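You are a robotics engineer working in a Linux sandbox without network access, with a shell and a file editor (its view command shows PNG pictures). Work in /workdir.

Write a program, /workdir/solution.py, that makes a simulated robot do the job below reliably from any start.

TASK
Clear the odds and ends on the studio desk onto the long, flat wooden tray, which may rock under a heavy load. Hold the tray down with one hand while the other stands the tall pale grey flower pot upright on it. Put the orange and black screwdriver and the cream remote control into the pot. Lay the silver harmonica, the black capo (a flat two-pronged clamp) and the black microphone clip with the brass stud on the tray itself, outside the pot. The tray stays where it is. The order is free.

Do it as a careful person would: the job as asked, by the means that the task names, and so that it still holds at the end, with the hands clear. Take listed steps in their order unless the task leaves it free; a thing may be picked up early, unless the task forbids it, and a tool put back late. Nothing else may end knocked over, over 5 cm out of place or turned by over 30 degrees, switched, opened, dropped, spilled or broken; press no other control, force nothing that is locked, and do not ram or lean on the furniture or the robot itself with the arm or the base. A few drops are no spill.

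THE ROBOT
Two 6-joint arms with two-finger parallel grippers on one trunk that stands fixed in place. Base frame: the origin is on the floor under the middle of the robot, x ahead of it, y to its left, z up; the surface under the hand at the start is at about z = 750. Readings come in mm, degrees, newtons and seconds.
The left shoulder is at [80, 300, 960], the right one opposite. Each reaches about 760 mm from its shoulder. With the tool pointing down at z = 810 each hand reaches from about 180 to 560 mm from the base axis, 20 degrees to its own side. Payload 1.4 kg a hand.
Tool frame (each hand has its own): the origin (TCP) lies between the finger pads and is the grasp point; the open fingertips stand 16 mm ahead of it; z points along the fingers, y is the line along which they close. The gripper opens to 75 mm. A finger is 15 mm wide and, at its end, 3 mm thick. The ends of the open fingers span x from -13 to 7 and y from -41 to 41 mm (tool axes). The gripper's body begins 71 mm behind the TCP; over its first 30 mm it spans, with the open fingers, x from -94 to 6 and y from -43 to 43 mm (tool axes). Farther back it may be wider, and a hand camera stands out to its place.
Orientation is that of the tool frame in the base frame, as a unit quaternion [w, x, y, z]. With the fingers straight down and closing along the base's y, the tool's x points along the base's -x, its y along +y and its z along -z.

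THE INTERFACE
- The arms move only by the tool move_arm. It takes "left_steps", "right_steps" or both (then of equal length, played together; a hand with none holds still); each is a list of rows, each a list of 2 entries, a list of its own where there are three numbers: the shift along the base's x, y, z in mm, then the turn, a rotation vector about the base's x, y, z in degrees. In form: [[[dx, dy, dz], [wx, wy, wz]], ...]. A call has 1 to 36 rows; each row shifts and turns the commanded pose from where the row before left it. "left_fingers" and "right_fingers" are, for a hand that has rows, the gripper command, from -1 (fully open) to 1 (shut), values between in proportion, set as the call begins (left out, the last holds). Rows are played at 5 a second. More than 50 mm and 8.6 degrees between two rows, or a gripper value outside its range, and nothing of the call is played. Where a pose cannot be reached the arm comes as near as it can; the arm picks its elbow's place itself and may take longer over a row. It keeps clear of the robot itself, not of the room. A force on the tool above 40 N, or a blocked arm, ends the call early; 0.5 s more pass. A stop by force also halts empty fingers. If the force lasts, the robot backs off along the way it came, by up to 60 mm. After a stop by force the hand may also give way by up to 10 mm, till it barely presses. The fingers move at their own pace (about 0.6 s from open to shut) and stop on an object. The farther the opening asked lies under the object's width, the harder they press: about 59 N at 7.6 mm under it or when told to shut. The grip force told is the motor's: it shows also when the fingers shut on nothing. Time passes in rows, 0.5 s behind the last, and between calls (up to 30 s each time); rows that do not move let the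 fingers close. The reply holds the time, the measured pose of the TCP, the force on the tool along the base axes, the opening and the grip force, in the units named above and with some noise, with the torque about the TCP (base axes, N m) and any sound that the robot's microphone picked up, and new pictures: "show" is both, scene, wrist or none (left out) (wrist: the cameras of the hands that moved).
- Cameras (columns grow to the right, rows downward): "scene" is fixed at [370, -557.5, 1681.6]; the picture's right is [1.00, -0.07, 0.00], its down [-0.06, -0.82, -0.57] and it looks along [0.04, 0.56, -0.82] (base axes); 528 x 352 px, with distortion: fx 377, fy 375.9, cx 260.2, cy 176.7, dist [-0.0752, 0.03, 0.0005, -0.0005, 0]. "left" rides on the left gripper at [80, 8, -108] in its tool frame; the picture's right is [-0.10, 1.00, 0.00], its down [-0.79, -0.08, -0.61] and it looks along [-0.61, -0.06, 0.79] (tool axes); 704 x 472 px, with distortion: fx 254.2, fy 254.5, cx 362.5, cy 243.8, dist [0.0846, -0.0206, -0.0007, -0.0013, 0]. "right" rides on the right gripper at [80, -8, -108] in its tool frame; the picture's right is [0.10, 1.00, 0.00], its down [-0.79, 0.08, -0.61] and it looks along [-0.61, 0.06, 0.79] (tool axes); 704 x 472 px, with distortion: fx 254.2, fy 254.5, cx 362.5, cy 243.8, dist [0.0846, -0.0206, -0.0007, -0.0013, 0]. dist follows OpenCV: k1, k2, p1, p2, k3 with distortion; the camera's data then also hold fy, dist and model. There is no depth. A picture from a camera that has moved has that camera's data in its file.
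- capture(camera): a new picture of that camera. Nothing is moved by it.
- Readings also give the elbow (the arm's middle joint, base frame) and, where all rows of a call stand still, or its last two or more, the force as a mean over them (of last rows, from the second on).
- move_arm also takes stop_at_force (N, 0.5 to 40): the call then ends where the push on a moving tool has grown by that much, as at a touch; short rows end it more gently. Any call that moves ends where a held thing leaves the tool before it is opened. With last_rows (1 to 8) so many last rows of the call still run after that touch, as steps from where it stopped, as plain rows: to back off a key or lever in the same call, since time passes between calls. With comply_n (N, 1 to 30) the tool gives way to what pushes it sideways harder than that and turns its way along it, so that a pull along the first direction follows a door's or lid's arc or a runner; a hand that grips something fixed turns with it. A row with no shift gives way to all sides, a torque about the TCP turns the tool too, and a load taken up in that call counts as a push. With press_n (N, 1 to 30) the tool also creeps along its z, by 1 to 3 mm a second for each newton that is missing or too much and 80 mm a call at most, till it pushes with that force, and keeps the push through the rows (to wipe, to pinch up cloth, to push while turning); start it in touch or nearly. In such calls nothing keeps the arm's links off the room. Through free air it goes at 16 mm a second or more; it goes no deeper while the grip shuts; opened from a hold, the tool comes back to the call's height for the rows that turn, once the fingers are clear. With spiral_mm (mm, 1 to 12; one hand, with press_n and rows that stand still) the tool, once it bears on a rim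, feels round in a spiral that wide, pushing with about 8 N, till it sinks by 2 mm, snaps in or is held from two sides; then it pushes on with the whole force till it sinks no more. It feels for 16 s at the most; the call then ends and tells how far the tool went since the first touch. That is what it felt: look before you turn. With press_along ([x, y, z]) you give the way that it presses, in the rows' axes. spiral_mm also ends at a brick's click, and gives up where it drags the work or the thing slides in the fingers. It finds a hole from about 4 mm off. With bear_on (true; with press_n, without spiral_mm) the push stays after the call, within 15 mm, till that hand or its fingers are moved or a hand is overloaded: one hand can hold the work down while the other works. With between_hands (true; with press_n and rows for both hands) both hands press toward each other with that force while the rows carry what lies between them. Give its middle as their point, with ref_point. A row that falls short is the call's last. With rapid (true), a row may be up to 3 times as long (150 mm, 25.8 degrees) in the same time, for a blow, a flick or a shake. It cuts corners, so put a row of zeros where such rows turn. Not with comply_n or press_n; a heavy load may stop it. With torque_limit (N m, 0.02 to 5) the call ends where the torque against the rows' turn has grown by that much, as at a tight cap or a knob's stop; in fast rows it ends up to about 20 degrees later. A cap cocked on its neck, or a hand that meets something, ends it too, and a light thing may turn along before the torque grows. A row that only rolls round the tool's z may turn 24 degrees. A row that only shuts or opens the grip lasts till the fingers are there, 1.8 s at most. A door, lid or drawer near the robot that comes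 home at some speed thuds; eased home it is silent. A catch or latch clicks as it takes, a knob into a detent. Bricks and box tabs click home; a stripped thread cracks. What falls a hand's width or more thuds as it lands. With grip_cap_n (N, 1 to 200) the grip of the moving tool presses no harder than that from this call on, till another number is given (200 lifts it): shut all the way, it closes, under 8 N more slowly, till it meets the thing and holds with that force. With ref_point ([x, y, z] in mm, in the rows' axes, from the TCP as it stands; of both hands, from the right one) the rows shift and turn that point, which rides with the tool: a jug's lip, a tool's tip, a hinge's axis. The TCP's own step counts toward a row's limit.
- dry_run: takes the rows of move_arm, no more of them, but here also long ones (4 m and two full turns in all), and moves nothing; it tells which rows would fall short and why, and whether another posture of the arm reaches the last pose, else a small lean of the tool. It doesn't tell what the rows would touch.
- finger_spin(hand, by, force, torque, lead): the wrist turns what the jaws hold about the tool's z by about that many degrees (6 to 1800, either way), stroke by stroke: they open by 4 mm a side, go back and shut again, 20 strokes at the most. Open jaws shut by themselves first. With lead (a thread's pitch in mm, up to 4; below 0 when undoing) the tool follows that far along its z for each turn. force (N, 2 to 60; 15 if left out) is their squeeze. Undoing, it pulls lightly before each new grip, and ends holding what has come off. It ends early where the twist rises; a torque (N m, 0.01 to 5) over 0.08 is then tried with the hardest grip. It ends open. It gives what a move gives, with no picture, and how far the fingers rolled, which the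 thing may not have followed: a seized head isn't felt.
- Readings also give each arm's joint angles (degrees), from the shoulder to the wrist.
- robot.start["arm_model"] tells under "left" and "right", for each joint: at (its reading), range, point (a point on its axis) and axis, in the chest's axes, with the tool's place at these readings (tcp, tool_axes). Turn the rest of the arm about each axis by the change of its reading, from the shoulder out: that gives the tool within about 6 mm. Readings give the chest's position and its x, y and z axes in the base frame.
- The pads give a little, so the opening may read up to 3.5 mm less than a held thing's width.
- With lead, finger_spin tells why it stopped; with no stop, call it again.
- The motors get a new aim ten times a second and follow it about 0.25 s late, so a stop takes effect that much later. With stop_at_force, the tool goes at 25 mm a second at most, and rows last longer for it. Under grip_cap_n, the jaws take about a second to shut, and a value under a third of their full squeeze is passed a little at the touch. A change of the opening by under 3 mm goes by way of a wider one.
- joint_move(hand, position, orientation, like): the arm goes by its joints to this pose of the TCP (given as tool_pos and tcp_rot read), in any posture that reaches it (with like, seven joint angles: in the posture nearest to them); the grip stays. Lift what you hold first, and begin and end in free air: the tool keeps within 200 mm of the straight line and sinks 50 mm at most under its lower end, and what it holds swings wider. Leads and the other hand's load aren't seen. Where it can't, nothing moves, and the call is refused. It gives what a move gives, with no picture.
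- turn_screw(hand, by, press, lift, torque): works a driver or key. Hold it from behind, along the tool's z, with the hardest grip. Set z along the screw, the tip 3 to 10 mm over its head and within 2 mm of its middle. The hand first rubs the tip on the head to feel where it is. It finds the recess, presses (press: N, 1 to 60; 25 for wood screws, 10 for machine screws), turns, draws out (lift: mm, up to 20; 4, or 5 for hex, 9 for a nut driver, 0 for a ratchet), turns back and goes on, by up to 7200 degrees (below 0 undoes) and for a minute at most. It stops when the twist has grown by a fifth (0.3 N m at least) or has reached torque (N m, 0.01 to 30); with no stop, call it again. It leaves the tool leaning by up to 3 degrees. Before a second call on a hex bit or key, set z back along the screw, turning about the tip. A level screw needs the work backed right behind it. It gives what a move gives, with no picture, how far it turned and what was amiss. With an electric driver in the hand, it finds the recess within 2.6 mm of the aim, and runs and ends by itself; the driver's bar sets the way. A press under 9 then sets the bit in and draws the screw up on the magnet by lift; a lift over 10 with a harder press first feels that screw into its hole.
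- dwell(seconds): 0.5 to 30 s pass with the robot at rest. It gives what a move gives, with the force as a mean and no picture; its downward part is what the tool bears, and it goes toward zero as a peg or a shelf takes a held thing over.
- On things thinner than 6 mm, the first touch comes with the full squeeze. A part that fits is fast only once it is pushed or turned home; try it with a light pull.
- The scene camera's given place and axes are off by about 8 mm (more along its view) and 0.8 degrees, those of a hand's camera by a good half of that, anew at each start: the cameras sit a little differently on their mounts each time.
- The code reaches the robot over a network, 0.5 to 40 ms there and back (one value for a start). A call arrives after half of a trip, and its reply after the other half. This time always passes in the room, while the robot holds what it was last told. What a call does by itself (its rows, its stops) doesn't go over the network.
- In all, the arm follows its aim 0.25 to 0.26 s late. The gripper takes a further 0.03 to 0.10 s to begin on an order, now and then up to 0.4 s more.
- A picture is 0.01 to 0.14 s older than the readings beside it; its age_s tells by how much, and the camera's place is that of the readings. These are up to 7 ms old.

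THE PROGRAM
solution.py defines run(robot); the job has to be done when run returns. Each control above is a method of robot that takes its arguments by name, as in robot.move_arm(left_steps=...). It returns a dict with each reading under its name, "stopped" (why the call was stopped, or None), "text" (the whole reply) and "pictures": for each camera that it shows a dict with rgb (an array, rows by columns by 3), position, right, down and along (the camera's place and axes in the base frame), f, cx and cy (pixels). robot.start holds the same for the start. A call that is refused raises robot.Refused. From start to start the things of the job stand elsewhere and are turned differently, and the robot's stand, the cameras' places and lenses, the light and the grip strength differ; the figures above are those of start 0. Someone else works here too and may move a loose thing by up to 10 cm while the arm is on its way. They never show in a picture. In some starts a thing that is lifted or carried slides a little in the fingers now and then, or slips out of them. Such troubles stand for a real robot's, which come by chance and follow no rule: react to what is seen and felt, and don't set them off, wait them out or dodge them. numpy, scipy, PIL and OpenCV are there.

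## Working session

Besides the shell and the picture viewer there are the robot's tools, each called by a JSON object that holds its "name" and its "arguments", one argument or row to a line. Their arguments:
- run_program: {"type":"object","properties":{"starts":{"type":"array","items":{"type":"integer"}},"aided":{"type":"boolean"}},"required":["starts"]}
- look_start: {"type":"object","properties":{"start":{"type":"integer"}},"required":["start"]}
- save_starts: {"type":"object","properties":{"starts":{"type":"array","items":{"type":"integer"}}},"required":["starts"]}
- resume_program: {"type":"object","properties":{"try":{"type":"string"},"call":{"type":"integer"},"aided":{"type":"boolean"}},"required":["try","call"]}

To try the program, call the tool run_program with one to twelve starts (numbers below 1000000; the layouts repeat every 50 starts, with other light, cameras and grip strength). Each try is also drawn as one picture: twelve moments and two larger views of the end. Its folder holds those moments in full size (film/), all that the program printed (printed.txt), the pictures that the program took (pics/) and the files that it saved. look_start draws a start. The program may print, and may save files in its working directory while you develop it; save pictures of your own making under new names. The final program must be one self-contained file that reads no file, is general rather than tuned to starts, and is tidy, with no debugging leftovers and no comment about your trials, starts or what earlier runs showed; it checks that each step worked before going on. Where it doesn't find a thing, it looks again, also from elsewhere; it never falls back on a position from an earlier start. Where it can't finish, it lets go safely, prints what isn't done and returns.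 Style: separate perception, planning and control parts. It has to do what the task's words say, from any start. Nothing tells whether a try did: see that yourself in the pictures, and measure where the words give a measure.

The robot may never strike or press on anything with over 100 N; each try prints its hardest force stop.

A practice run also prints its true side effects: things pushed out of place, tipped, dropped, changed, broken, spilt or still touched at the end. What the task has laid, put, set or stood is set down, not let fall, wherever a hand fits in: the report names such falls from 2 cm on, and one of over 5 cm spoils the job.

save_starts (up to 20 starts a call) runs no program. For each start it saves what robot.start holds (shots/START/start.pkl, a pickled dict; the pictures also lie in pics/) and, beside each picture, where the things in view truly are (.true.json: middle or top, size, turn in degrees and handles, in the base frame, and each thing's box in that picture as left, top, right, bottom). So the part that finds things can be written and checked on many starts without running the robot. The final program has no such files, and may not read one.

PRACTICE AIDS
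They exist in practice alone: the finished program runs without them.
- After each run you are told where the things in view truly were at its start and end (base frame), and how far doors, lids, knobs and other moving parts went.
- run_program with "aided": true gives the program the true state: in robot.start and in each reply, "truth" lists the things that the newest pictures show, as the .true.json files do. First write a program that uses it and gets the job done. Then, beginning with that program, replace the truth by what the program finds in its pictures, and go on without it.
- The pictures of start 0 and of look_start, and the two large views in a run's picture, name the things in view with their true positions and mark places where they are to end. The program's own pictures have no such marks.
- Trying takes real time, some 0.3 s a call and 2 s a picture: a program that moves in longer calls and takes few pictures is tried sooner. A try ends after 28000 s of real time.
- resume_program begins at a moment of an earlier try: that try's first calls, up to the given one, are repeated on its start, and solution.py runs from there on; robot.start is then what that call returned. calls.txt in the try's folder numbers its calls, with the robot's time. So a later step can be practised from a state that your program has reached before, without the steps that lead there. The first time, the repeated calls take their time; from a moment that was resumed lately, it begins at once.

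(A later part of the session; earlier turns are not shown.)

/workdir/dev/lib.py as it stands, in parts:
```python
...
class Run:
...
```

```bash
cd /workdir && sh s.sh 025
```

```text
== 025_start54
 flow:.75 scre:.69 remo:.78 harm:.76 capo:.69 micr:.66 <pot place 30.0 42 [2, 10, 3]> <pot place 10.0 36 [2, 11, 3]> <pot place 60.0 57 [2, 14, 3]> <pot place 85.0 73 [2, 25, 3]> <pot place 110.0 83 [2, 36, 3]> <pot place 135.0 61 [2, 37, 4]> <pot place -50.0 41 [2, 15, 3]> <pot place -110.0 26 [2, 29, None]>
 harm c4.2 l0/48 z[-.0 -.09 -1.0] ->[-180 11 8.] harm:.86 harm:.80 PK[-3,-2,0]t5 PK[-2,0,2]t5 harm:.90
 micr c5.3 l1/73 z[.0 .0 -1.0] ->[-110 -1 8.] micr:.96 micr:.96 micr:.83
 capo c8.5 l0/75 z[.64 -.01 -.77] ->[160 -1 8.] capo:.81 capo:.82 capo:.94(5,-2) <pot place 30.0 36 [2, 10, 3]> <pot place 10.0 36 [2, 11, 3]> <pot place 60.0 6 []> <pot place 85.0 -19 []> <pot place 110.0 -44 []> <pot place 135.0 -54 []> <pot place -50.0 -20 []> <pot place -110.0 -56 []>
 flow c2.0 r7/40 z[.45 .46 -.76] ->[30 26 8.] flow:.79(4,-0) flow:.71(7,-4) PK[-7,-3,-1]t0 PK[-7,-5,0]t0 flow:.88(-2,10)t9 <search flower pot> flow:.35(8,-5)t9 flow:.63(-2,13)t9 scre:.70 remo:.78 harm:.73 capo:.62 micr:.69 <TROUBLE the flower pot is not to be seen wholly on the tray> <pot place 30.0 -5 []> <pot place 10.0 -24 []> <pot place 60.0 5 []> <pot place 85.0 -20 []> <pot place 110.0 -45 []> <pot place 135.0 -53 []> <pot place -50.0 -49 []> <pot place -110.0 -25 []>
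 flow c1.2 r9/40 z[.01 .48 -.88] ->[30 26 8.] flow:.76(-3,14)t9 flow:.74(-2,16)t9 flow:.83
 remo c14.8 r0/54 z[.01 -.17 -.98] ->[32 56 116.] remo:.99 remo:.99 <inpot 0.0000 0.0748>
 scre c5.6 l1/50 z[.25 -.19 -.95] ->[28 52 131.] scre:.90 scre:.89 <inpot 0.0592 0.1852> flow:.67 harm:.92 micr:.88 capo:.89
== 025_start55
 flow:.79 scre:.73 remo:.86 harm:.72 capo:.76 micr:.76 <pot place 30.0 42 [1, 6, 1]>
 harm c3.6 l0/48 z[.0 .0 -1.0] ->[-180 11 8.] harm:.92 harm:.92 harm:.91
 micr c5.2 l1/73 z[.0 .0 -1.0] ->[-110 -1 8.] micr:.96 micr:.95 micr:.78
 capo c8.3 r0/75 z[.64 .02 -.77] ->[160 -1 8.] capo:.81 capo:.81 capo:.84 <pot place 30.0 32 [1, 6, 1]>
 flow c.9 r8/40 z[.23 .45 -.86] ->[30 26 8.] flow:.83 flow:.83(4,-0) flow:.85(4,-1)
 remo c6.0 r1/54 z[.06 -.5 -.87] ->[44 51 94.] remo:.04 remo:.04 <inpot 0.0000 0.0745>
 scre c.9 l0/54 z[-.0 -.17 -.98] ->[44 44 122.] scre:.96 scre:.96 <inpot 0.0222 0.1425> flow:.87 harm:.94 micr:.95 capo:.88
== 025_start56
 flow:.75 scre:.65 remo:.77 harm:.70 capo:.72 micr:.76 <pot place 30.0 47 [1, 5, 1]>
 harm c3.6 l0/48 z[.0 .0 -1.0] ->[-180 11 8.] harm:.93 harm:.92 harm:.86
 micr c5.3 l1/73 z[.0 .0 -1.0] ->[-110 -1 8.] micr:.97 micr:.95 micr:.96
 capo c8.6 r0/75 z[.64 .0 -.77] ->[160 -1 8.] capo:.77 capo:.77 capo:.77 <pot place 30.0 32 [1, 5, 1]>
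 flow c.5 r8/40 z[.18 .3 -.94] ->[30 26 8.] flow:.80 flow:.80 PK[2,6,5]t-1 flow:.84
 remo c5.4 r1/54 z[.14 .48 -.87] ->[31 48 94.] remo:.99 remo:.00 <inpot 0.0000 0.1055>
 scre c.9 l0/54 z[.0 -.17 -.98] ->[38 40 122.] scre:.93 scre:.94 <inpot 0.0339 0.2110> flow:.84 harm:.91 micr:.91(-1,-4) capo:.86
== 025_start57
 flow:.59 scre:.72 remo:.85 harm:.73 capo:.77 micr:.74 <pot place 30.0 43 [1, 5, 1]>
 harm c3.6 l0/48 z[.0 .0 -1.0] ->[-180 11 8.] harm:.95 harm:.95 harm:.91
 micr c5.2 l0/70 z[.25 -.24 -.94] ->[-110 -1 8.] micr:.93 micr:.92 micr:.76
 capo c12.3 r3/24 z[.33 -.08 -.94] ->[160 -1 8.] capo:.83 capo:.80(2,-4) PK[-3,0,4]t20 PK[-4,1,6]t21 capo:.88 <pot place 30.0 34 [1, 5, 1]>
 flow c.7 r8/40 z[.18 .3 -.94] ->[30 26 8.] flow:.84 flow:.84 flow:.80(5,-0)
 remo c4.6 r0/54 z[.1 .49 -.87] ->[36 33 82.] remo:.05 remo:.05 <inpot 0.0000 0.0752>
 scre c.9 l0/54 z[.08 -.18 -.98] ->[42 44 122.] scre:.94 scre:.94 <#143 touch> <#144 touch> PK[-10,2,-2]t-6 <inpot 0.0507 0.1202> flow:.78 harm:.97 micr:.86 capo:.90
```

```bash
cd /workdir/dev && python - <<'E'
from lib import *
R=Run('025_start54');last=None
for n,r in enumerate(R.L):
    if r.get('pictures'):
        for t in r.get('truth',[]):
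            if t['name']=='microphone clip':
                c=(t['centre'],t['yaw'],t['tilt'])
                if 44<n<125: print(n,list(r['pictures']),r['time_s'],c if c!=last else '',end='; ')
                last=c
E
echo; sed -n '/PLAN flower/,/search flower/p' ../runs/025_start54/notes.txt | grep -v '^      err' | cut -c1-130 | head -48
```

```text
45 ['left'] 117.7 ([497.0, 152.0, 773.0], -90.0, 0); 46 ['right'] 119.4 ; 48 ['left'] 128.4 ; 49 ['right'] 129.6 ; 50 ['left'] 132.5 ; 56 ['left'] 141.9 ; 61 ['left'] 150.1 ; 64 ['left'] 155.1 ; 65 ['right'] 156.4 ; 68 ['right'] 171.9 ; 69 ['left'] 173.1 ; 76 ['right'] 188.3 ([505.0, 81.0, 773.0], -91.0, 0); 83 ['right'] 198.7 ; 87 ['right'] 210.9 ([507.0, 83.0, 773.0], -91.0, 1); 96 ['left'] 233.2 ([510.0, 93.0, 773.0], -94.0, 0); 97 ['right'] 234.4 ; 99 ['left'] 240.8 ; 100 ['right'] 241.9 ; 101 ['left'] 243.4 ; 102 ['right'] 244.6 ; 103 ['right', 'left'] 246.2 ; 104 ['right', 'left'] 248.8 ; 105 ['right', 'left'] 251.3 ; 106 ['right', 'left'] 254.5 ; 107 ['right', 'left'] 257.7 ; 108 ['right', 'left'] 260.3 ; 109 ['right', 'left'] 263.1 ; 111 ['right'] 284.0 ; 112 ['left'] 285.2 ; 119 ['right'] 299.7 ; 
PLAN flower pot c2.0 right grip7 op40 [606.4 -89.9 917.3] z [0.45, 0.46, -0.76] -> [30. 26.  8.] [453.2  20.6 925. ] [0.27, 0.59, 
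  #66 t165 l n26  [281.2 291.8 962.3] F [2.7, -1.5, 0.2] w 75.1 0.0  
  #67 t167 r n5 {'fingers': -0.07} [ 270.1 -299.5  965.2] F [-0.45, 0.47, -0.8] w 39.7 0.1  
  #68 t172 r n21  [606.5 -85.9 974. ] F [-7.66, -2.88, -2.3] w 39.7 0.0 pic 
  #69 t173 l n1  [281.  292.  962.2] F [2.96, -0.99, 0.83] w 75.1 0.1 pic 
   seen flower pot [ 666.2 -129.2  749.5] 0 q0.79 off [ 4.  -0.3 -0.5] -89 tilt 0 @ 69
  #70 t177 l n5 {'fingers': 0.57} [281.  291.6 962.2] F [2.04, -0.02, 0.23] w 16.3 0.1  
  #71 t181 l n18  [551.7 166.5 830.1] F [-11.0, 3.1, 0.6] w 16.3 0.1  
  #72 t183 l n6  [552.  166.7 789.2] F [-0.3, 0.9, 2.4] w 16.3 0.0  
  #73 t184 l n5  [550.7 169.  776.4] F [1.9, -0.1, 2.8] w 16.3 0.0  
  #74 t185 l n2  [550.6 168.6 776. ] F [-1.6, 1.1, 4.4] w 16.3 0.0  
  #75 t187 l n5 {'press_n': 6.0, 's_along': [0.0, 0.0, -1.0], 'bear_on': 1.0} [551.9 168.1 775.8] F [-2.61, 0.86, 6.25] w 16.3 0.1
  #76 t188 r n3  [605.6 -88.4 950.6] F [10.39, 3.64, 2.35] w 39.7 0.1 pic  left_still pressing with=6
   seen flower pot [ 669.2 -132.9  750.2] 0 q0.71 off [ 7.  -3.9  0.2] -89 tilt 0 @ 76
  #77 t190 r n2  [611.1 -92.5 943.8] F [12.4, 4.5, 2.7] w 39.7 0.1   left_still pressing with=6
  #78 t191 r n3  [611.2 -93.7 928.8] F [8.7, 3.1, 1.1] w 39.7 0.1   left_still pressing with=6
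  #79 t192 r n4  [612.8 -93.1 916.7] F [0.6, 0.7, -0.8] w 39.7 0.1   left_still pressing with=6
  #80 t194 r n5 {'fingers': 1.0} [611.2 -91.9 916.8] F [3.1, 1.52, 0.54] w 8.5 54.1   left_still pressing with=6
  #81 t196 r n5  [613.2 -93.3 919.8] F [5.8, 1.7, -5.5] w 8.5 53.9   left_still pressing with=6
  #82 t198 r n7  [609.7 -90.2 965.4] F [-12.2, -4.1, -10.3] w 8.5 54.1   left_still pressing with=6
  #83 t199 r n1  [609.7 -90.2 965.6] F [-9.25, -3.3, -9.58] w 8.5 53.6 pic  left_still pressing with=6
   peek true-model [-7.4 -3.2 -1.4] yaw 86 tilt 1 1 foot 796.0 798 @ 83
  #84 t204 r n22  [451.5  21.8 952.8] F [7.7, 3.9, -4.9] w 8.5 54.4   left_still pressing with=6
  #85 t205 r n3  [455.1  21.7 945.5] F [7.6, 5.2, -4.4] w 8.5 54.3   left_still pressing with=6
  #86 t210 r n21  [452.7  22.3 939.9] F [2.7, 0.5, 8.2] w 8.5 54.5   left_still pressing with=6
  #87 t211 r n1  [453.   22.2 939.8] F [-3.65, -2.43, 4.24] w 8.7 54.3 pic  left_still pressing with=6
   peek true-model [-6.6 -5.3 -0.5] yaw 85 tilt 2 2 foot 769.0 772 @ 87
  #88 t213 r n5 {'fingers': 0.04} [453.2  18.7 923.2] F [-0.79, -0.82, 1.48] w 35.7 0.3   left_still pressing with=6
  #89 t214 r n6  [452.6  17.6 976.9] F [-1.4, -1.5, -4.8] w 35.6 0.0   left_still pressing with=6
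  #90 t219 r n19  [ 279.3 -288.3  963.7] F [4.1, 1.3, 0.8] w 35.6 0.0   left_still pressing with=6
  #91 t221 r n5 {'fingers': -1.0} [ 279.3 -288.5  963.7] F [2.92, 0.44, 1.1] w 74.8 0.1   left_still pressing with=6
  #92 t223 l n7  [549.3 169.1 803.6] F [-0.5, 0.3, -3.0] w 16.3 0.1  
  #93 t224 l n4  [554.1 167.8 829.3] F [7.1, -1.3, -1.5] w 16.3 0.1  
  #94 t230 l n23  [ 503.6   40.3 1000. ] F [-8.6, 3.0, -2.5] w 16.3 0.0  
  #95 t232 l n5 {'fingers': -1.0} [ 503.7   40.8 1000.4] F [-0.59, 0.49, -0.21] w 74.9 0.1  
  #96 t233 l n1  [ 503.7   40.8 1000.4] F [-0.56, 0.45, -0.16] w 74.9 0.0 pic 
  #97 t234 r n1  [ 278.8 -288.6  963.5] F [2.53, 0.2, 0.85] w 74.8 0.1 pic 
   seen flower pot [517.4   8.1 768.3] 0 q0.88 off [-1.7 10.  15.3] 82 tilt 9 @ 97
search flower pot
PLAN flower pot c1.2 right grip9 op40 [457.7 -17.5 937.4] z [0.01, 0.48, -0.88] -> [30. 26.  8.] [451.2  -0.3 926.2] [0.07, 0.34, 
  #110 t280 r n5 {'fingers': -0.07} [ 279.6 -291.   960.9] F [3.16, 0.37, 0.99] w 39.6 0.0  
  #111 t284 r n17  [457.7 -25.7 992.3] F [-6.6, -3.48, -3.77] w 39.6 0.0 pic 
  #112 t285 l n1  [280.8 289.9 960.7] F [2.11, -0.57, 0.55] w 74.9 0.0 pic 
   seen flower pot [515.9  12.  766.8] 0 q0.76 off [-3.2 13.9 13.8] 82 tilt 9 @ 112
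  #113 t289 l n5 {'fingers': 0.57} [280.7 289.4 960.8] F [0.86, -0.33, -0.24] w 15.7 0.0  
  #114 t292 l n15  [486.5 168.  831.3] F [-11.4, 5.1, 0.3] w 15.7 0.0  
  #115 t294 l n6  [487.3 168.6 786.3] F [-0.8, 0.7, 1.8] w 15.7 0.1  
  #116 t296 l n4  [486.8 169.1 775.2] F [-5.0, 0.9, 2.9] w 15.7 0.1  
```

View /workdir/runs/025_start54/film.png

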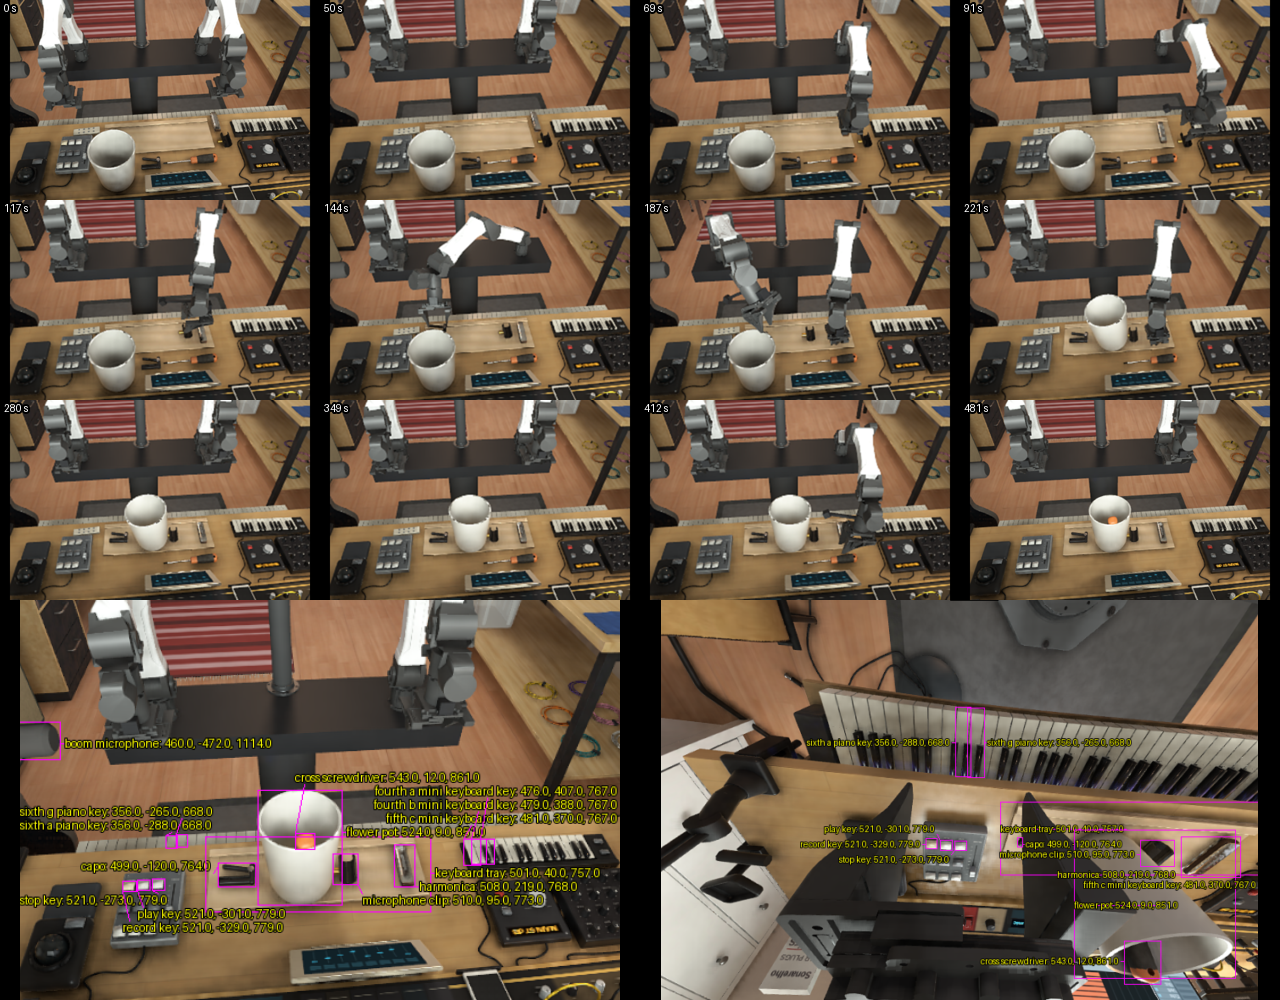

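```bash
cd /workdir && ls && wc -l src/*.py && cat build.sh && cat s.sh && cat src/e_control.py | sed -n 1,420p
```

```text
build.sh
dev
n.sh
pics
runs
s.sh
shots
solution.py
src
start0
tab.py
tab2.py
   245 src/a_base.py
   106 src/a_shapes.py
   294 src/b_calib.py
   497 src/c_perception.py
   404 src/d_planning.py
   454 src/e_control.py
  2000 total
cd /workdir
if [ "$1" = final ]; then cat src/*.py | grep -v '#DBG' > solution.py; else cat src/*.py dev/dbg.txt $1 > solution.py; fi
python -c "import solution" 
# compact summary of a run's notes
for d in /workdir/runs/$1*; do echo "== $(basename $d)"; python - "$d" <<'P'
import sys,re
out=''
for l in open(sys.argv[1]+'/notes.txt'):
    l=re.sub(' +',' ',l.strip()).replace('[ ','[').replace('np.float64','')
    m=re.match(r'seen (\w{4}).*? \[(.*?)\] (-?\d+) q([\d.]+)(?: off \[(.*?)\] (-?\d+) tilt (\d+))?',l)
    if m:
        out+=f' {m[1]}:{m[4][1:]}'
        if m[5]:
            o=[float(x) for x in m[5].split()]
            if max(map(abs,o[:2]))>3.5: out+=f'({o[0]:.0f},{o[1]:.0f})'
            if int(m[7])>1: out+=f't{m[7]}'
    elif l.startswith('PLAN'):
        m=re.match(r'PLAN (\w{4}).*? c([\d.]+) (\w)\w+ grip(\d+) op(\d+).*?z (\[.*?\]) -> (\[.*?\])',l)
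        out+='\n '+(f'{m[1]} c{m[2]} {m[3]}{m[4]}/{m[5]} z{m[6]} ->{m[7]}'.replace(', ',' ').replace('. ',' ').replace('0.','.') if m else l)
    elif l.startswith('peek'):
        m=re.match(r'peek true-model \[(.*?)\] yaw (-?\d+) tilt (\d+) (\d+)',l);o=[round(float(x)) for x in m[1].split()]
        if max(map(abs,o))>5 or abs(int(m[3])-int(m[4]))>3: out+=f' PK{o}t{int(m[3])-int(m[4])}'.replace(', ',',')
    elif l.startswith(('TROUBLE','search','NO ROUTE','inpot','pot place','Traceback')) or 'Error' in l: out+=' <'+l[:90]+'>'
    elif l.startswith('#') and ('stopped' in l or 'sound' in l or 'heard' in l): out+=' <'+l.split()[0]+' '+('touch' if 'as was asked' in l else re.sub(r'.*?(stopped|sound|heard)',r'\1',l,count=1)[:70])+'>'
print(out)
P
done


# =============================================================================
# Control
# =============================================================================

class Arms:
    """Moves the hands through true poses, making up for the joints' friction and for their sag under a load."""

    FRICTION_LAG = np.array([0.2, 0.55, 0.32, 0.25, 0.2, 0.25])
    STIFFNESS = np.array([1400, 1400, 1400, 175, 175, 175])    # N mm per degree
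    ROWS_PER_CALL = 34
    STILL = [[0, 0, 0], [0, 0, 0]]

    def __init__(self, robot, calibration):
        self.robot, self.calibration = robot, calibration
        self.reply = robot.start
        self.lead = {hand: np.zeros(6) for hand in HANDS}
        self.weight = {hand: 0.0 for hand in HANDS}
        self.load_centre = {hand: np.zeros(3) for hand in HANDS}

    def pose(self, hand):
        return self.calibration.arms[hand].true_pose(read_pose(self.reply, hand), read_angles(self.reply, hand))

    def opening(self, hand):
        return self.reply[hand + "_width"]

    def holding(self, hand):
        return self.opening(hand) > 2 and self.reply[hand + "_grasp_force"] > 15

    def bearing_down(self, hand):
        return bool(self.reply.get(hand + "_still pressing with"))

    def view(self, hand):
        """A picture from where the hand stands."""
        if hand not in (self.reply.get("pictures") or ()):
            self.play({hand: [self.STILL]}, show="wrist")
        return self.calibration.view(self.reply, hand)

    def rows(self, hand, waypoints, step, weight):
        """Rows through the waypoints, on which the hand gradually takes up or gives up its load's weight."""
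        arm = self.calibration.arms[hand]
        path = interpolate([read_pose(self.reply, hand)] + arm.readings_for(waypoints), step, min(6.5, step / 2))
        angles, _ = arm.chain.solve(path)
        leads = [self.lead[hand]]
        for change in np.diff(angles, axis=0):
            leads.append(np.clip(leads[-1] + 2.3 * change, -self.FRICTION_LAG, self.FRICTION_LAG))
        weights = np.linspace(self.weight[hand], self.weight[hand] if weight is None else weight, len(path))
        p, R, points, axes = arm.chain.forward(angles)
        levers = (axes * np.cross((p + R @ self.load_centre[hand])[:, None] - points, UP)).sum(2)
        aims = [arm.chain.pose(q + extra) @ arm.chain.pose(q).inverse() @ pose
                for q, extra, pose in zip(angles, leads + weights[:, None] * levers / self.STIFFNESS, path)]
        aims = interpolate(aims, 48, 8.3)
        self.lead[hand], self.weight[hand] = leads[-1], weights[-1]
        return [[(b.p - a.p).tolist(), turn_vector(b.R @ a.R.T).tolist()] for a, b in zip(aims, aims[1:])]

    def play(self, rows, show="none", **options):
        """Plays rows for one hand or both.  A stop is a trouble, unless a touch was asked for."""
        count = max(len(own) for own in rows.values())
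        for first in range(0, count, self.ROWS_PER_CALL):
            last = min(count, first + self.ROWS_PER_CALL)
            rest = [self.STILL] * 2 if last == count and show != "none" else []
            steps = {hand + "_steps": (own + [self.STILL] * count)[first:last] + rest for hand, own in rows.items()}
            self.reply = self.robot.move_arm(**steps, **options, show=show if rest else "none")
            log(self, rows, options)  #DBG
            for hand in HANDS:
                self.weight[hand] *= self.holding(hand)
            if self.reply["stopped"] and "stop_at_force" in options:
                return
            if self.reply["stopped"]:
                raise Trouble("a move was " + self.reply["stopped"].split(";")[0])

    def move_both(self, poses, **options):
        self.play({hand: self.rows(hand, [pose], 35, None) for hand, pose in poses.items()}, **options)

    def move(self, hand, waypoints, step=35, weight=None, **options):
        self.play({hand: self.rows(hand, waypoints, step, weight)}, **options)
        note("      err", self.pose(hand).p - waypoints[-1].p, round(self.pose(hand).gap(waypoints[-1])[1], 1))  #DBG

    def settle(self, hand, pose, within, **options):
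        """Moves to a pose, and tries again if the hand is left short of it."""
        for _ in range(3):
            if self.pose(hand).gap(pose)[0] > within:
                self.move(hand, [pose], 8, **options)

    def lower(self, hand, pose):
        """Lowers the hand through a pose until it lags behind its aim: it, or its load, then rests on something."""
        self.move(hand, [pose], 1 if self.weight[hand] else 3, weight=0)
        for depth in range(0, 21, 4):
            if self.pose(hand).p[2] > pose.p[2] - depth + (3 if depth else 5):
                return
            self.play({hand: [[[0, 0, -2], [0, 0, 0]]] * 2})
        raise Trouble(f"the {hand} hand met nothing where it should have come to rest")

    def set_opening(self, hand, opening):
        if abs(self.opening(hand) - opening) > 1.5:
            self.play({hand: [self.STILL] * 5}, **{hand + "_fingers": 1 - 2 * opening / FULL_OPENING})

    def bear_down(self, hand, force):
        self.play({hand: [self.STILL] * 5}, press_n=force, press_along=[0, 0, -1], bear_on=True)


# Places and angles (yaw, lean about x, lean about y) from which the left hand looks the desk over.
SURVEY = [((370, 290, 975), (0, 0, 0)), ((440, 300, 985), (-50, -10, -10)), ((530, 270, 990), (0, 0, -25)),
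          ((520, 130, 990), (-25, -10, -25)), ((470, 140, 990), (45, 0, -15)), ((390, 130, 985), (0, 0, -8))]
# Places to look at for a missing thing: from its last place, and from the tray's middle.
NEAR_TOUR = [(0, 0), (0, 90), (0, -90)]
DESK_TOUR = [(-20, 300), (120, 250), (120, 50), (-20, 100), (-20, -130), (130, -170), (-20, -330)]
ORDER = (*FOR_TRAY, POT, *FOR_POT)
POT_WEIGHT, HOLD_FORCE = 6.5, 6.0   # N
LAST_LOOK, LIFT = 40.0, 47.0        # heights over a grasp
TOUCH_HEIGHT = 3.5                  # fingertips that rest on a surface are reckoned this high over it
ROUNDS, TRIES = 2, 4


@dataclass
class Load:
    """A thing in a hand, and the pose that it was taken from."""
    shape: Shape
    grasp: Grasp
    origin: Pose


class Worker:
    """Does the job thing by thing, and checks each step by sight or by feel."""

    def __init__(self, robot):
        self.mishaps = (Trouble, robot.Refused)
        self.calibration = Calibration(robot.start)
        self.arms = Arms(robot, self.calibration)
        self.scene = self.planner = self.pot_place = self.load = None
        self.finished = set()
        self.failed_grasps = []

    # ---- getting about

    def travel(self, hand, goal, step=35, **options):
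        """Takes a hand, with what it holds, round everything to a pose."""
        arms, load = self.arms, ()
        if self.load and self.load.grasp.hand == hand:
            load = self.load.grasp.on_thing.local(self.load.shape.points)
        elif arms.pose(hand).p[2] < DESK_Z + HOVER:
            arms.settle(hand, arms.pose(hand).shifted(HOVER * UP), 15)
        room = self.planner.room(hand, self.scene.poses, other_pose=arms.pose(OTHER[hand]))
        for _ in range(3):
            route = room.route(arms.pose(hand), goal, arms.opening(hand), load)
            if route:
                arms.move(hand, route, step, **options)
                return
            note("NO ROUTE")  #DBG
            arms.move(hand, [arms.pose(hand).shifted(30 * UP)], 8)
        raise Trouble(f"there is no free way for the {hand} hand")

    def park(self, hand):
        if self.arms.pose(hand).gap(RESTS[hand])[0] > 25:
            self.travel(hand, RESTS[hand])
        self.arms.set_opening(hand, FULL_OPENING)

    def clear_hands(self):
        for hand in HANDS:
            self.park(hand)

    # ---- looking

    def glance(self):
        return [self.arms.view(hand) for hand in HANDS]

    def overview(self):
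        """Views of the whole desk, from well above all that stands on it."""
        views = self.glance()
        for i, (place, angles) in enumerate(SURVEY):
            mirrored = np.multiply(SURVEY[-i], [(1, -1, 1), (-1, -1, 1)])
            self.arms.move_both({"left": tool_pose(place, *angles), "right": tool_pose(mirrored[0], *mirrored[1])},
                                show="wrist")
            views += self.glance()
        self.arms.move_both(RESTS, show="wrist")
        return views + self.glance()

    def survey(self):
        """Measures the arms, and finds the tray, the things and the gear."""
        self.scene = Scene(self.calibration, self.overview())
        self.planner = Planner(self.scene)
        self.locate(POT)
        self.scene.follow(self.glance())
        for shape in self.scene.lost.copy():
            self.search(shape)
        self.pot_place = self.planner.pot_place({shape: pose for shape, pose in self.scene.poses.items()
                                                 if shape not in FOR_TRAY})

    def look_at(self, xy):
        """Views of a place: one, or none if no hand gets there."""
        viewpoint = self.planner.viewpoint(xy)
        if not viewpoint:
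            return []
        hand, pose = viewpoint
        self.park(OTHER[hand])
        self.travel(hand, pose)
        self.arms.set_opening(hand, FULL_OPENING)
        return [self.arms.view(hand)]

    def search(self, shape):
        """Looks for a thing round its last place, then all over the desk; tells whether it was found."""
        note("search", shape.name)  #DBG
        scene = self.scene
        if shape is POT:
            self.clear_hands()
            if POT not in scene.poses or not scene.find(POT, self.glance(), around(scene.poses[POT].p)):
                scene.take_in(self.overview())
            return POT not in scene.lost
        tours = [scene.poses[shape].p[:2] + NEAR_TOUR] if shape in scene.poses else []
        for tour in tours + [scene.tray.p[:2] + DESK_TOUR]:
            views = []
            for xy in tour:
                views += self.look_at(xy)
                if views and scene.find(shape, views, around(xy)):
                    return True
        return False

    def locate(self, shape):
        if shape in self.scene.lost and not self.search(shape):
            raise Trouble(f"the {shape.name} is nowhere to be seen")

    def still_there(self, shape, views):
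        """Whether the views show a thing and its neighbours where they were; if not, the scene is put right.

        The first view is the close one.
        """
        top = Pose(shape.height * UP)
        before = self.scene.poses[shape] @ top
        moved = self.scene.follow(views)
        return self.scene.check(shape, views[:1]) and not moved and max(before.gap(self.scene.poses[shape] @ top)) < 8

    def confirm_on_tray(self, shape, views):
        """Counts a thing as finished if these views, or else a second look, show it on the tray."""
        self.finished.discard(shape)
        if not (self.scene.check(shape, views) and self.scene.on_tray(shape)
                or self.search(shape) and self.scene.on_tray(shape)):
            raise Trouble(f"the {shape.name} is not to be seen wholly on the tray")
        self.finished.add(shape)

    def confirm_in_pot(self, shape):
        """Counts a thing as finished if a look from above shows it in the pot; tells whether it does."""
        if any(self.scene.shows_in_pot(shape, view) for view in self.look_at(self.scene.poses[POT].p[:2])):
            self.finished.add(shape)
        return shape in self.finished

    # ---- handling one thing

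    def approach(self, shape):
        """Brings an open hand over a thing, following it if it has been moved; returns the plan for it."""
        for _ in range(5):
            self.locate(shape)
            plan = self.planner.best_transfer(shape, self.pot_place, self.failed_grasps)
            if not plan:
                self.scene.lost.add(shape)
                raise Trouble(f"no hand can take the {shape.name} from where it seems to be")
            grasp, delivery = plan
            self.park(OTHER[grasp.hand])
            self.arms.set_opening(grasp.hand, grasp.opening)
            self.travel(grasp.hand, grasp.pose(self.scene.poses[shape], HOVER), show="wrist")
            views = [self.arms.view(hand) for hand in (grasp.hand, OTHER[grasp.hand])]
            self.scene.learn_from(views[0])
            if self.still_there(shape, views):
                return grasp, delivery
        raise Trouble(f"the {shape.name} does not stay in one place")

    def grip(self, shape, grasp):
        """Takes a last look, goes down and closes the fingers; the width between them must be the thing's."""
        arms, hand = self.arms, grasp.hand
        arms.move(hand, [grasp.pose(self.scene.poses[shape], LAST_LOOK)], 8, show="wrist")
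        if not self.still_there(shape, [arms.view(hand)]):
            raise Trouble(f"something was moved as the hand reached for the {shape.name}")
        pose = self.scene.poses[shape]
        arms.move(hand, [grasp.pose(pose, 26)], 6)
        arms.move(hand, [grasp.pose(pose, 12)], 5)
        self.failed_grasps.append(grasp)
        # A fingertip that has landed on a neighbouring edge comes off it as the fingers draw closer.
        for opening in (grasp.opening, grasp.grip.width + 5):
            arms.set_opening(hand, opening)
            arms.move(hand, [grasp.pose(pose, -1)], 4)
            shortfall = arms.pose(hand).p[2] - grasp.pose(pose).p[2] - TOUCH_HEIGHT
            if shortfall < 3:
                break
        if shortfall > max(grasp.bite - 2, 3):
            raise Trouble(f"the fingers did not get down beside the {shape.name}")
        arms.set_opening(hand, 0)
        width = arms.opening(hand)
        if not arms.holding(hand) or abs(width - grasp.grip.width) > 5:
            arms.set_opening(hand, grasp.opening)
            raise Trouble(f"the fingers closed to {width:.0f} mm on the {shape.name}, not to {grasp.grip.width:.0f}")
        self.failed_grasps.pop()
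        self.load = Load(shape, grasp, self.scene.poses.pop(shape))

    def check_grip(self):
        if not self.arms.holding(self.load.grasp.hand):
            raise Trouble(f"the {self.load.shape.name} slipped out of the fingers")

    def carry(self, delivery):
        """Lifts the load and brings it over its place."""
        arms, grasp, heavy = self.arms, self.load.grasp, self.load.shape is POT
        if heavy:
            arms.load_centre[grasp.hand] = grasp.on_thing.local(0.45 * POT_HEIGHT * UP)
            arms.move(grasp.hand, [arms.pose(grasp.hand)] * 5, weight=POT_WEIGHT)
        arms.move(grasp.hand, [grasp.pose(self.load.origin, LIFT)], 7)
        self.check_grip()
        peek(self)  #DBG
        self.travel(grasp.hand, delivery.above, 10 if heavy else 35)
        arms.settle(grasp.hand, delivery.above, 8)
        self.check_grip()

    def give_up_load(self):
        load, self.load = self.load, None
        self.scene.expect(load.shape, self.arms.pose(load.grasp.hand) @ load.grasp.on_thing.inverse())

    def let_go(self, delivery):
        grasp = self.load.grasp
        self.check_grip()
        peek(self)  #DBG
        self.give_up_load()
        self.arms.set_opening(grasp.hand, grasp.release_opening)
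        self.arms.move(grasp.hand, [delivery.clear], 10)

    def set_down(self, delivery):
        hand = self.load.grasp.hand
        self.arms.move(hand, [delivery.release.shifted(15 * UP)], 6)
        self.arms.lower(hand, delivery.release)
        self.let_go(delivery)

    def hold_tray(self, hand, carrier_pose):
        """Sets the fingertips on the tray and keeps pressing until that hand is moved again."""
        pose = self.planner.tray_hold(hand, carrier_pose, self.pot_place)
        self.arms.set_opening(hand, HOLD_OPENING)
        self.travel(hand, pose.shifted(HOVER * UP))
        self.arms.move(hand, [pose.shifted(12 * UP)], 8)
        self.arms.lower(hand, pose)
        if self.arms.pose(hand).p[2] > pose.p[2] + 8:
            raise Trouble("something lies where the tray is to be held")
        self.arms.bear_down(hand, HOLD_FORCE)

    # ---- the steps of the job

    def lay_on_tray(self, shape):
        grasp, delivery = self.approach(shape)
        self.grip(shape, grasp)
        self.carry(delivery)
        self.set_down(delivery)
        self.confirm_on_tray(shape, [self.arms.view(grasp.hand)])

    def stand_pot_on_tray(self):
        self.pot_place = self.planner.pot_place(self.scene.poses)
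        grasp, delivery = self.approach(POT)
        helper = OTHER[grasp.hand]
        self.hold_tray(helper, delivery.release)
        self.grip(POT, grasp)
        self.carry(delivery)
        if not self.arms.bearing_down(helper):
            self.arms.bear_down(helper, HOLD_FORCE)
        self.set_down(delivery)
        self.confirm_on_tray(POT, self.look_at(self.pot_place[:2]) + self.glance())

    def put_in_pot(self, shape):
        if shape in self.scene.in_pot and self.confirm_in_pot(shape):
            return
        self.pot_place = np.r_[self.scene.poses[POT].p[:2], DESK_Z + TRAY_BED]
        grasp, delivery = self.approach(shape)
        self.grip(shape, grasp)
        self.carry(delivery)
        self.scene.follow([self.arms.view(OTHER[grasp.hand])])
        if np.linalg.norm(self.scene.poses[POT].p - self.pot_place) > 15:
            raise Trouble("the flower pot has been moved")
        self.arms.move(grasp.hand, [delivery.release.shifted(min(50, delivery.rise) * UP)], 12)
        self.arms.settle(grasp.hand, delivery.release, 6, stop_at_force=7)
        self.let_go(delivery)
        if not self.confirm_in_pot(shape):
            raise Trouble(f"the {shape.name} is not to be seen in the pot")

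    def clear_away(self, shape):
        self.locate(POT)
        self.scene.follow(self.glance())
        if shape in FOR_TRAY:
            self.lay_on_tray(shape)
        elif shape is POT:
            self.stand_pot_on_tray()
        elif POT in self.finished:
            self.put_in_pot(shape)

    def review(self):
        """Looks whether all that was put on the tray is still there."""
        views = []
        for shape in (POT, *FOR_TRAY):
            if shape in self.finished:
                pose = self.scene.poses[shape]
                self.scene.prepare(views)
                views = [view for view in views if shows_well(view, shape, pose)] or self.look_at(pose.p[:2])
                self.confirm_on_tray(shape, views or self.glance())

    # ---- when something goes wrong

    def attempt(self, step, *arguments):
        """Runs a step and tells whether it went through."""
        try:
            step(*arguments)
        except self.mishaps as trouble:
            print(f"Trouble: {trouble}.")
            note("TROUBLE", trouble)  #DBG
            return False
        return True

    def unload(self):
        """Puts what a hand holds back where it came from, or notes where it has fallen."""
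        grasp = self.load.grasp
        if self.arms.holding(grasp.hand):
            back = Delivery(grasp.pose(self.load.origin), LIFT, 0)
            self.travel(grasp.hand, back.above, 12)
            self.set_down(back)
        else:
            self.give_up_load()
            self.arms.move(grasp.hand, [self.arms.pose(grasp.hand).shifted(40 * UP)], 10)

    def unload_here(self):
```

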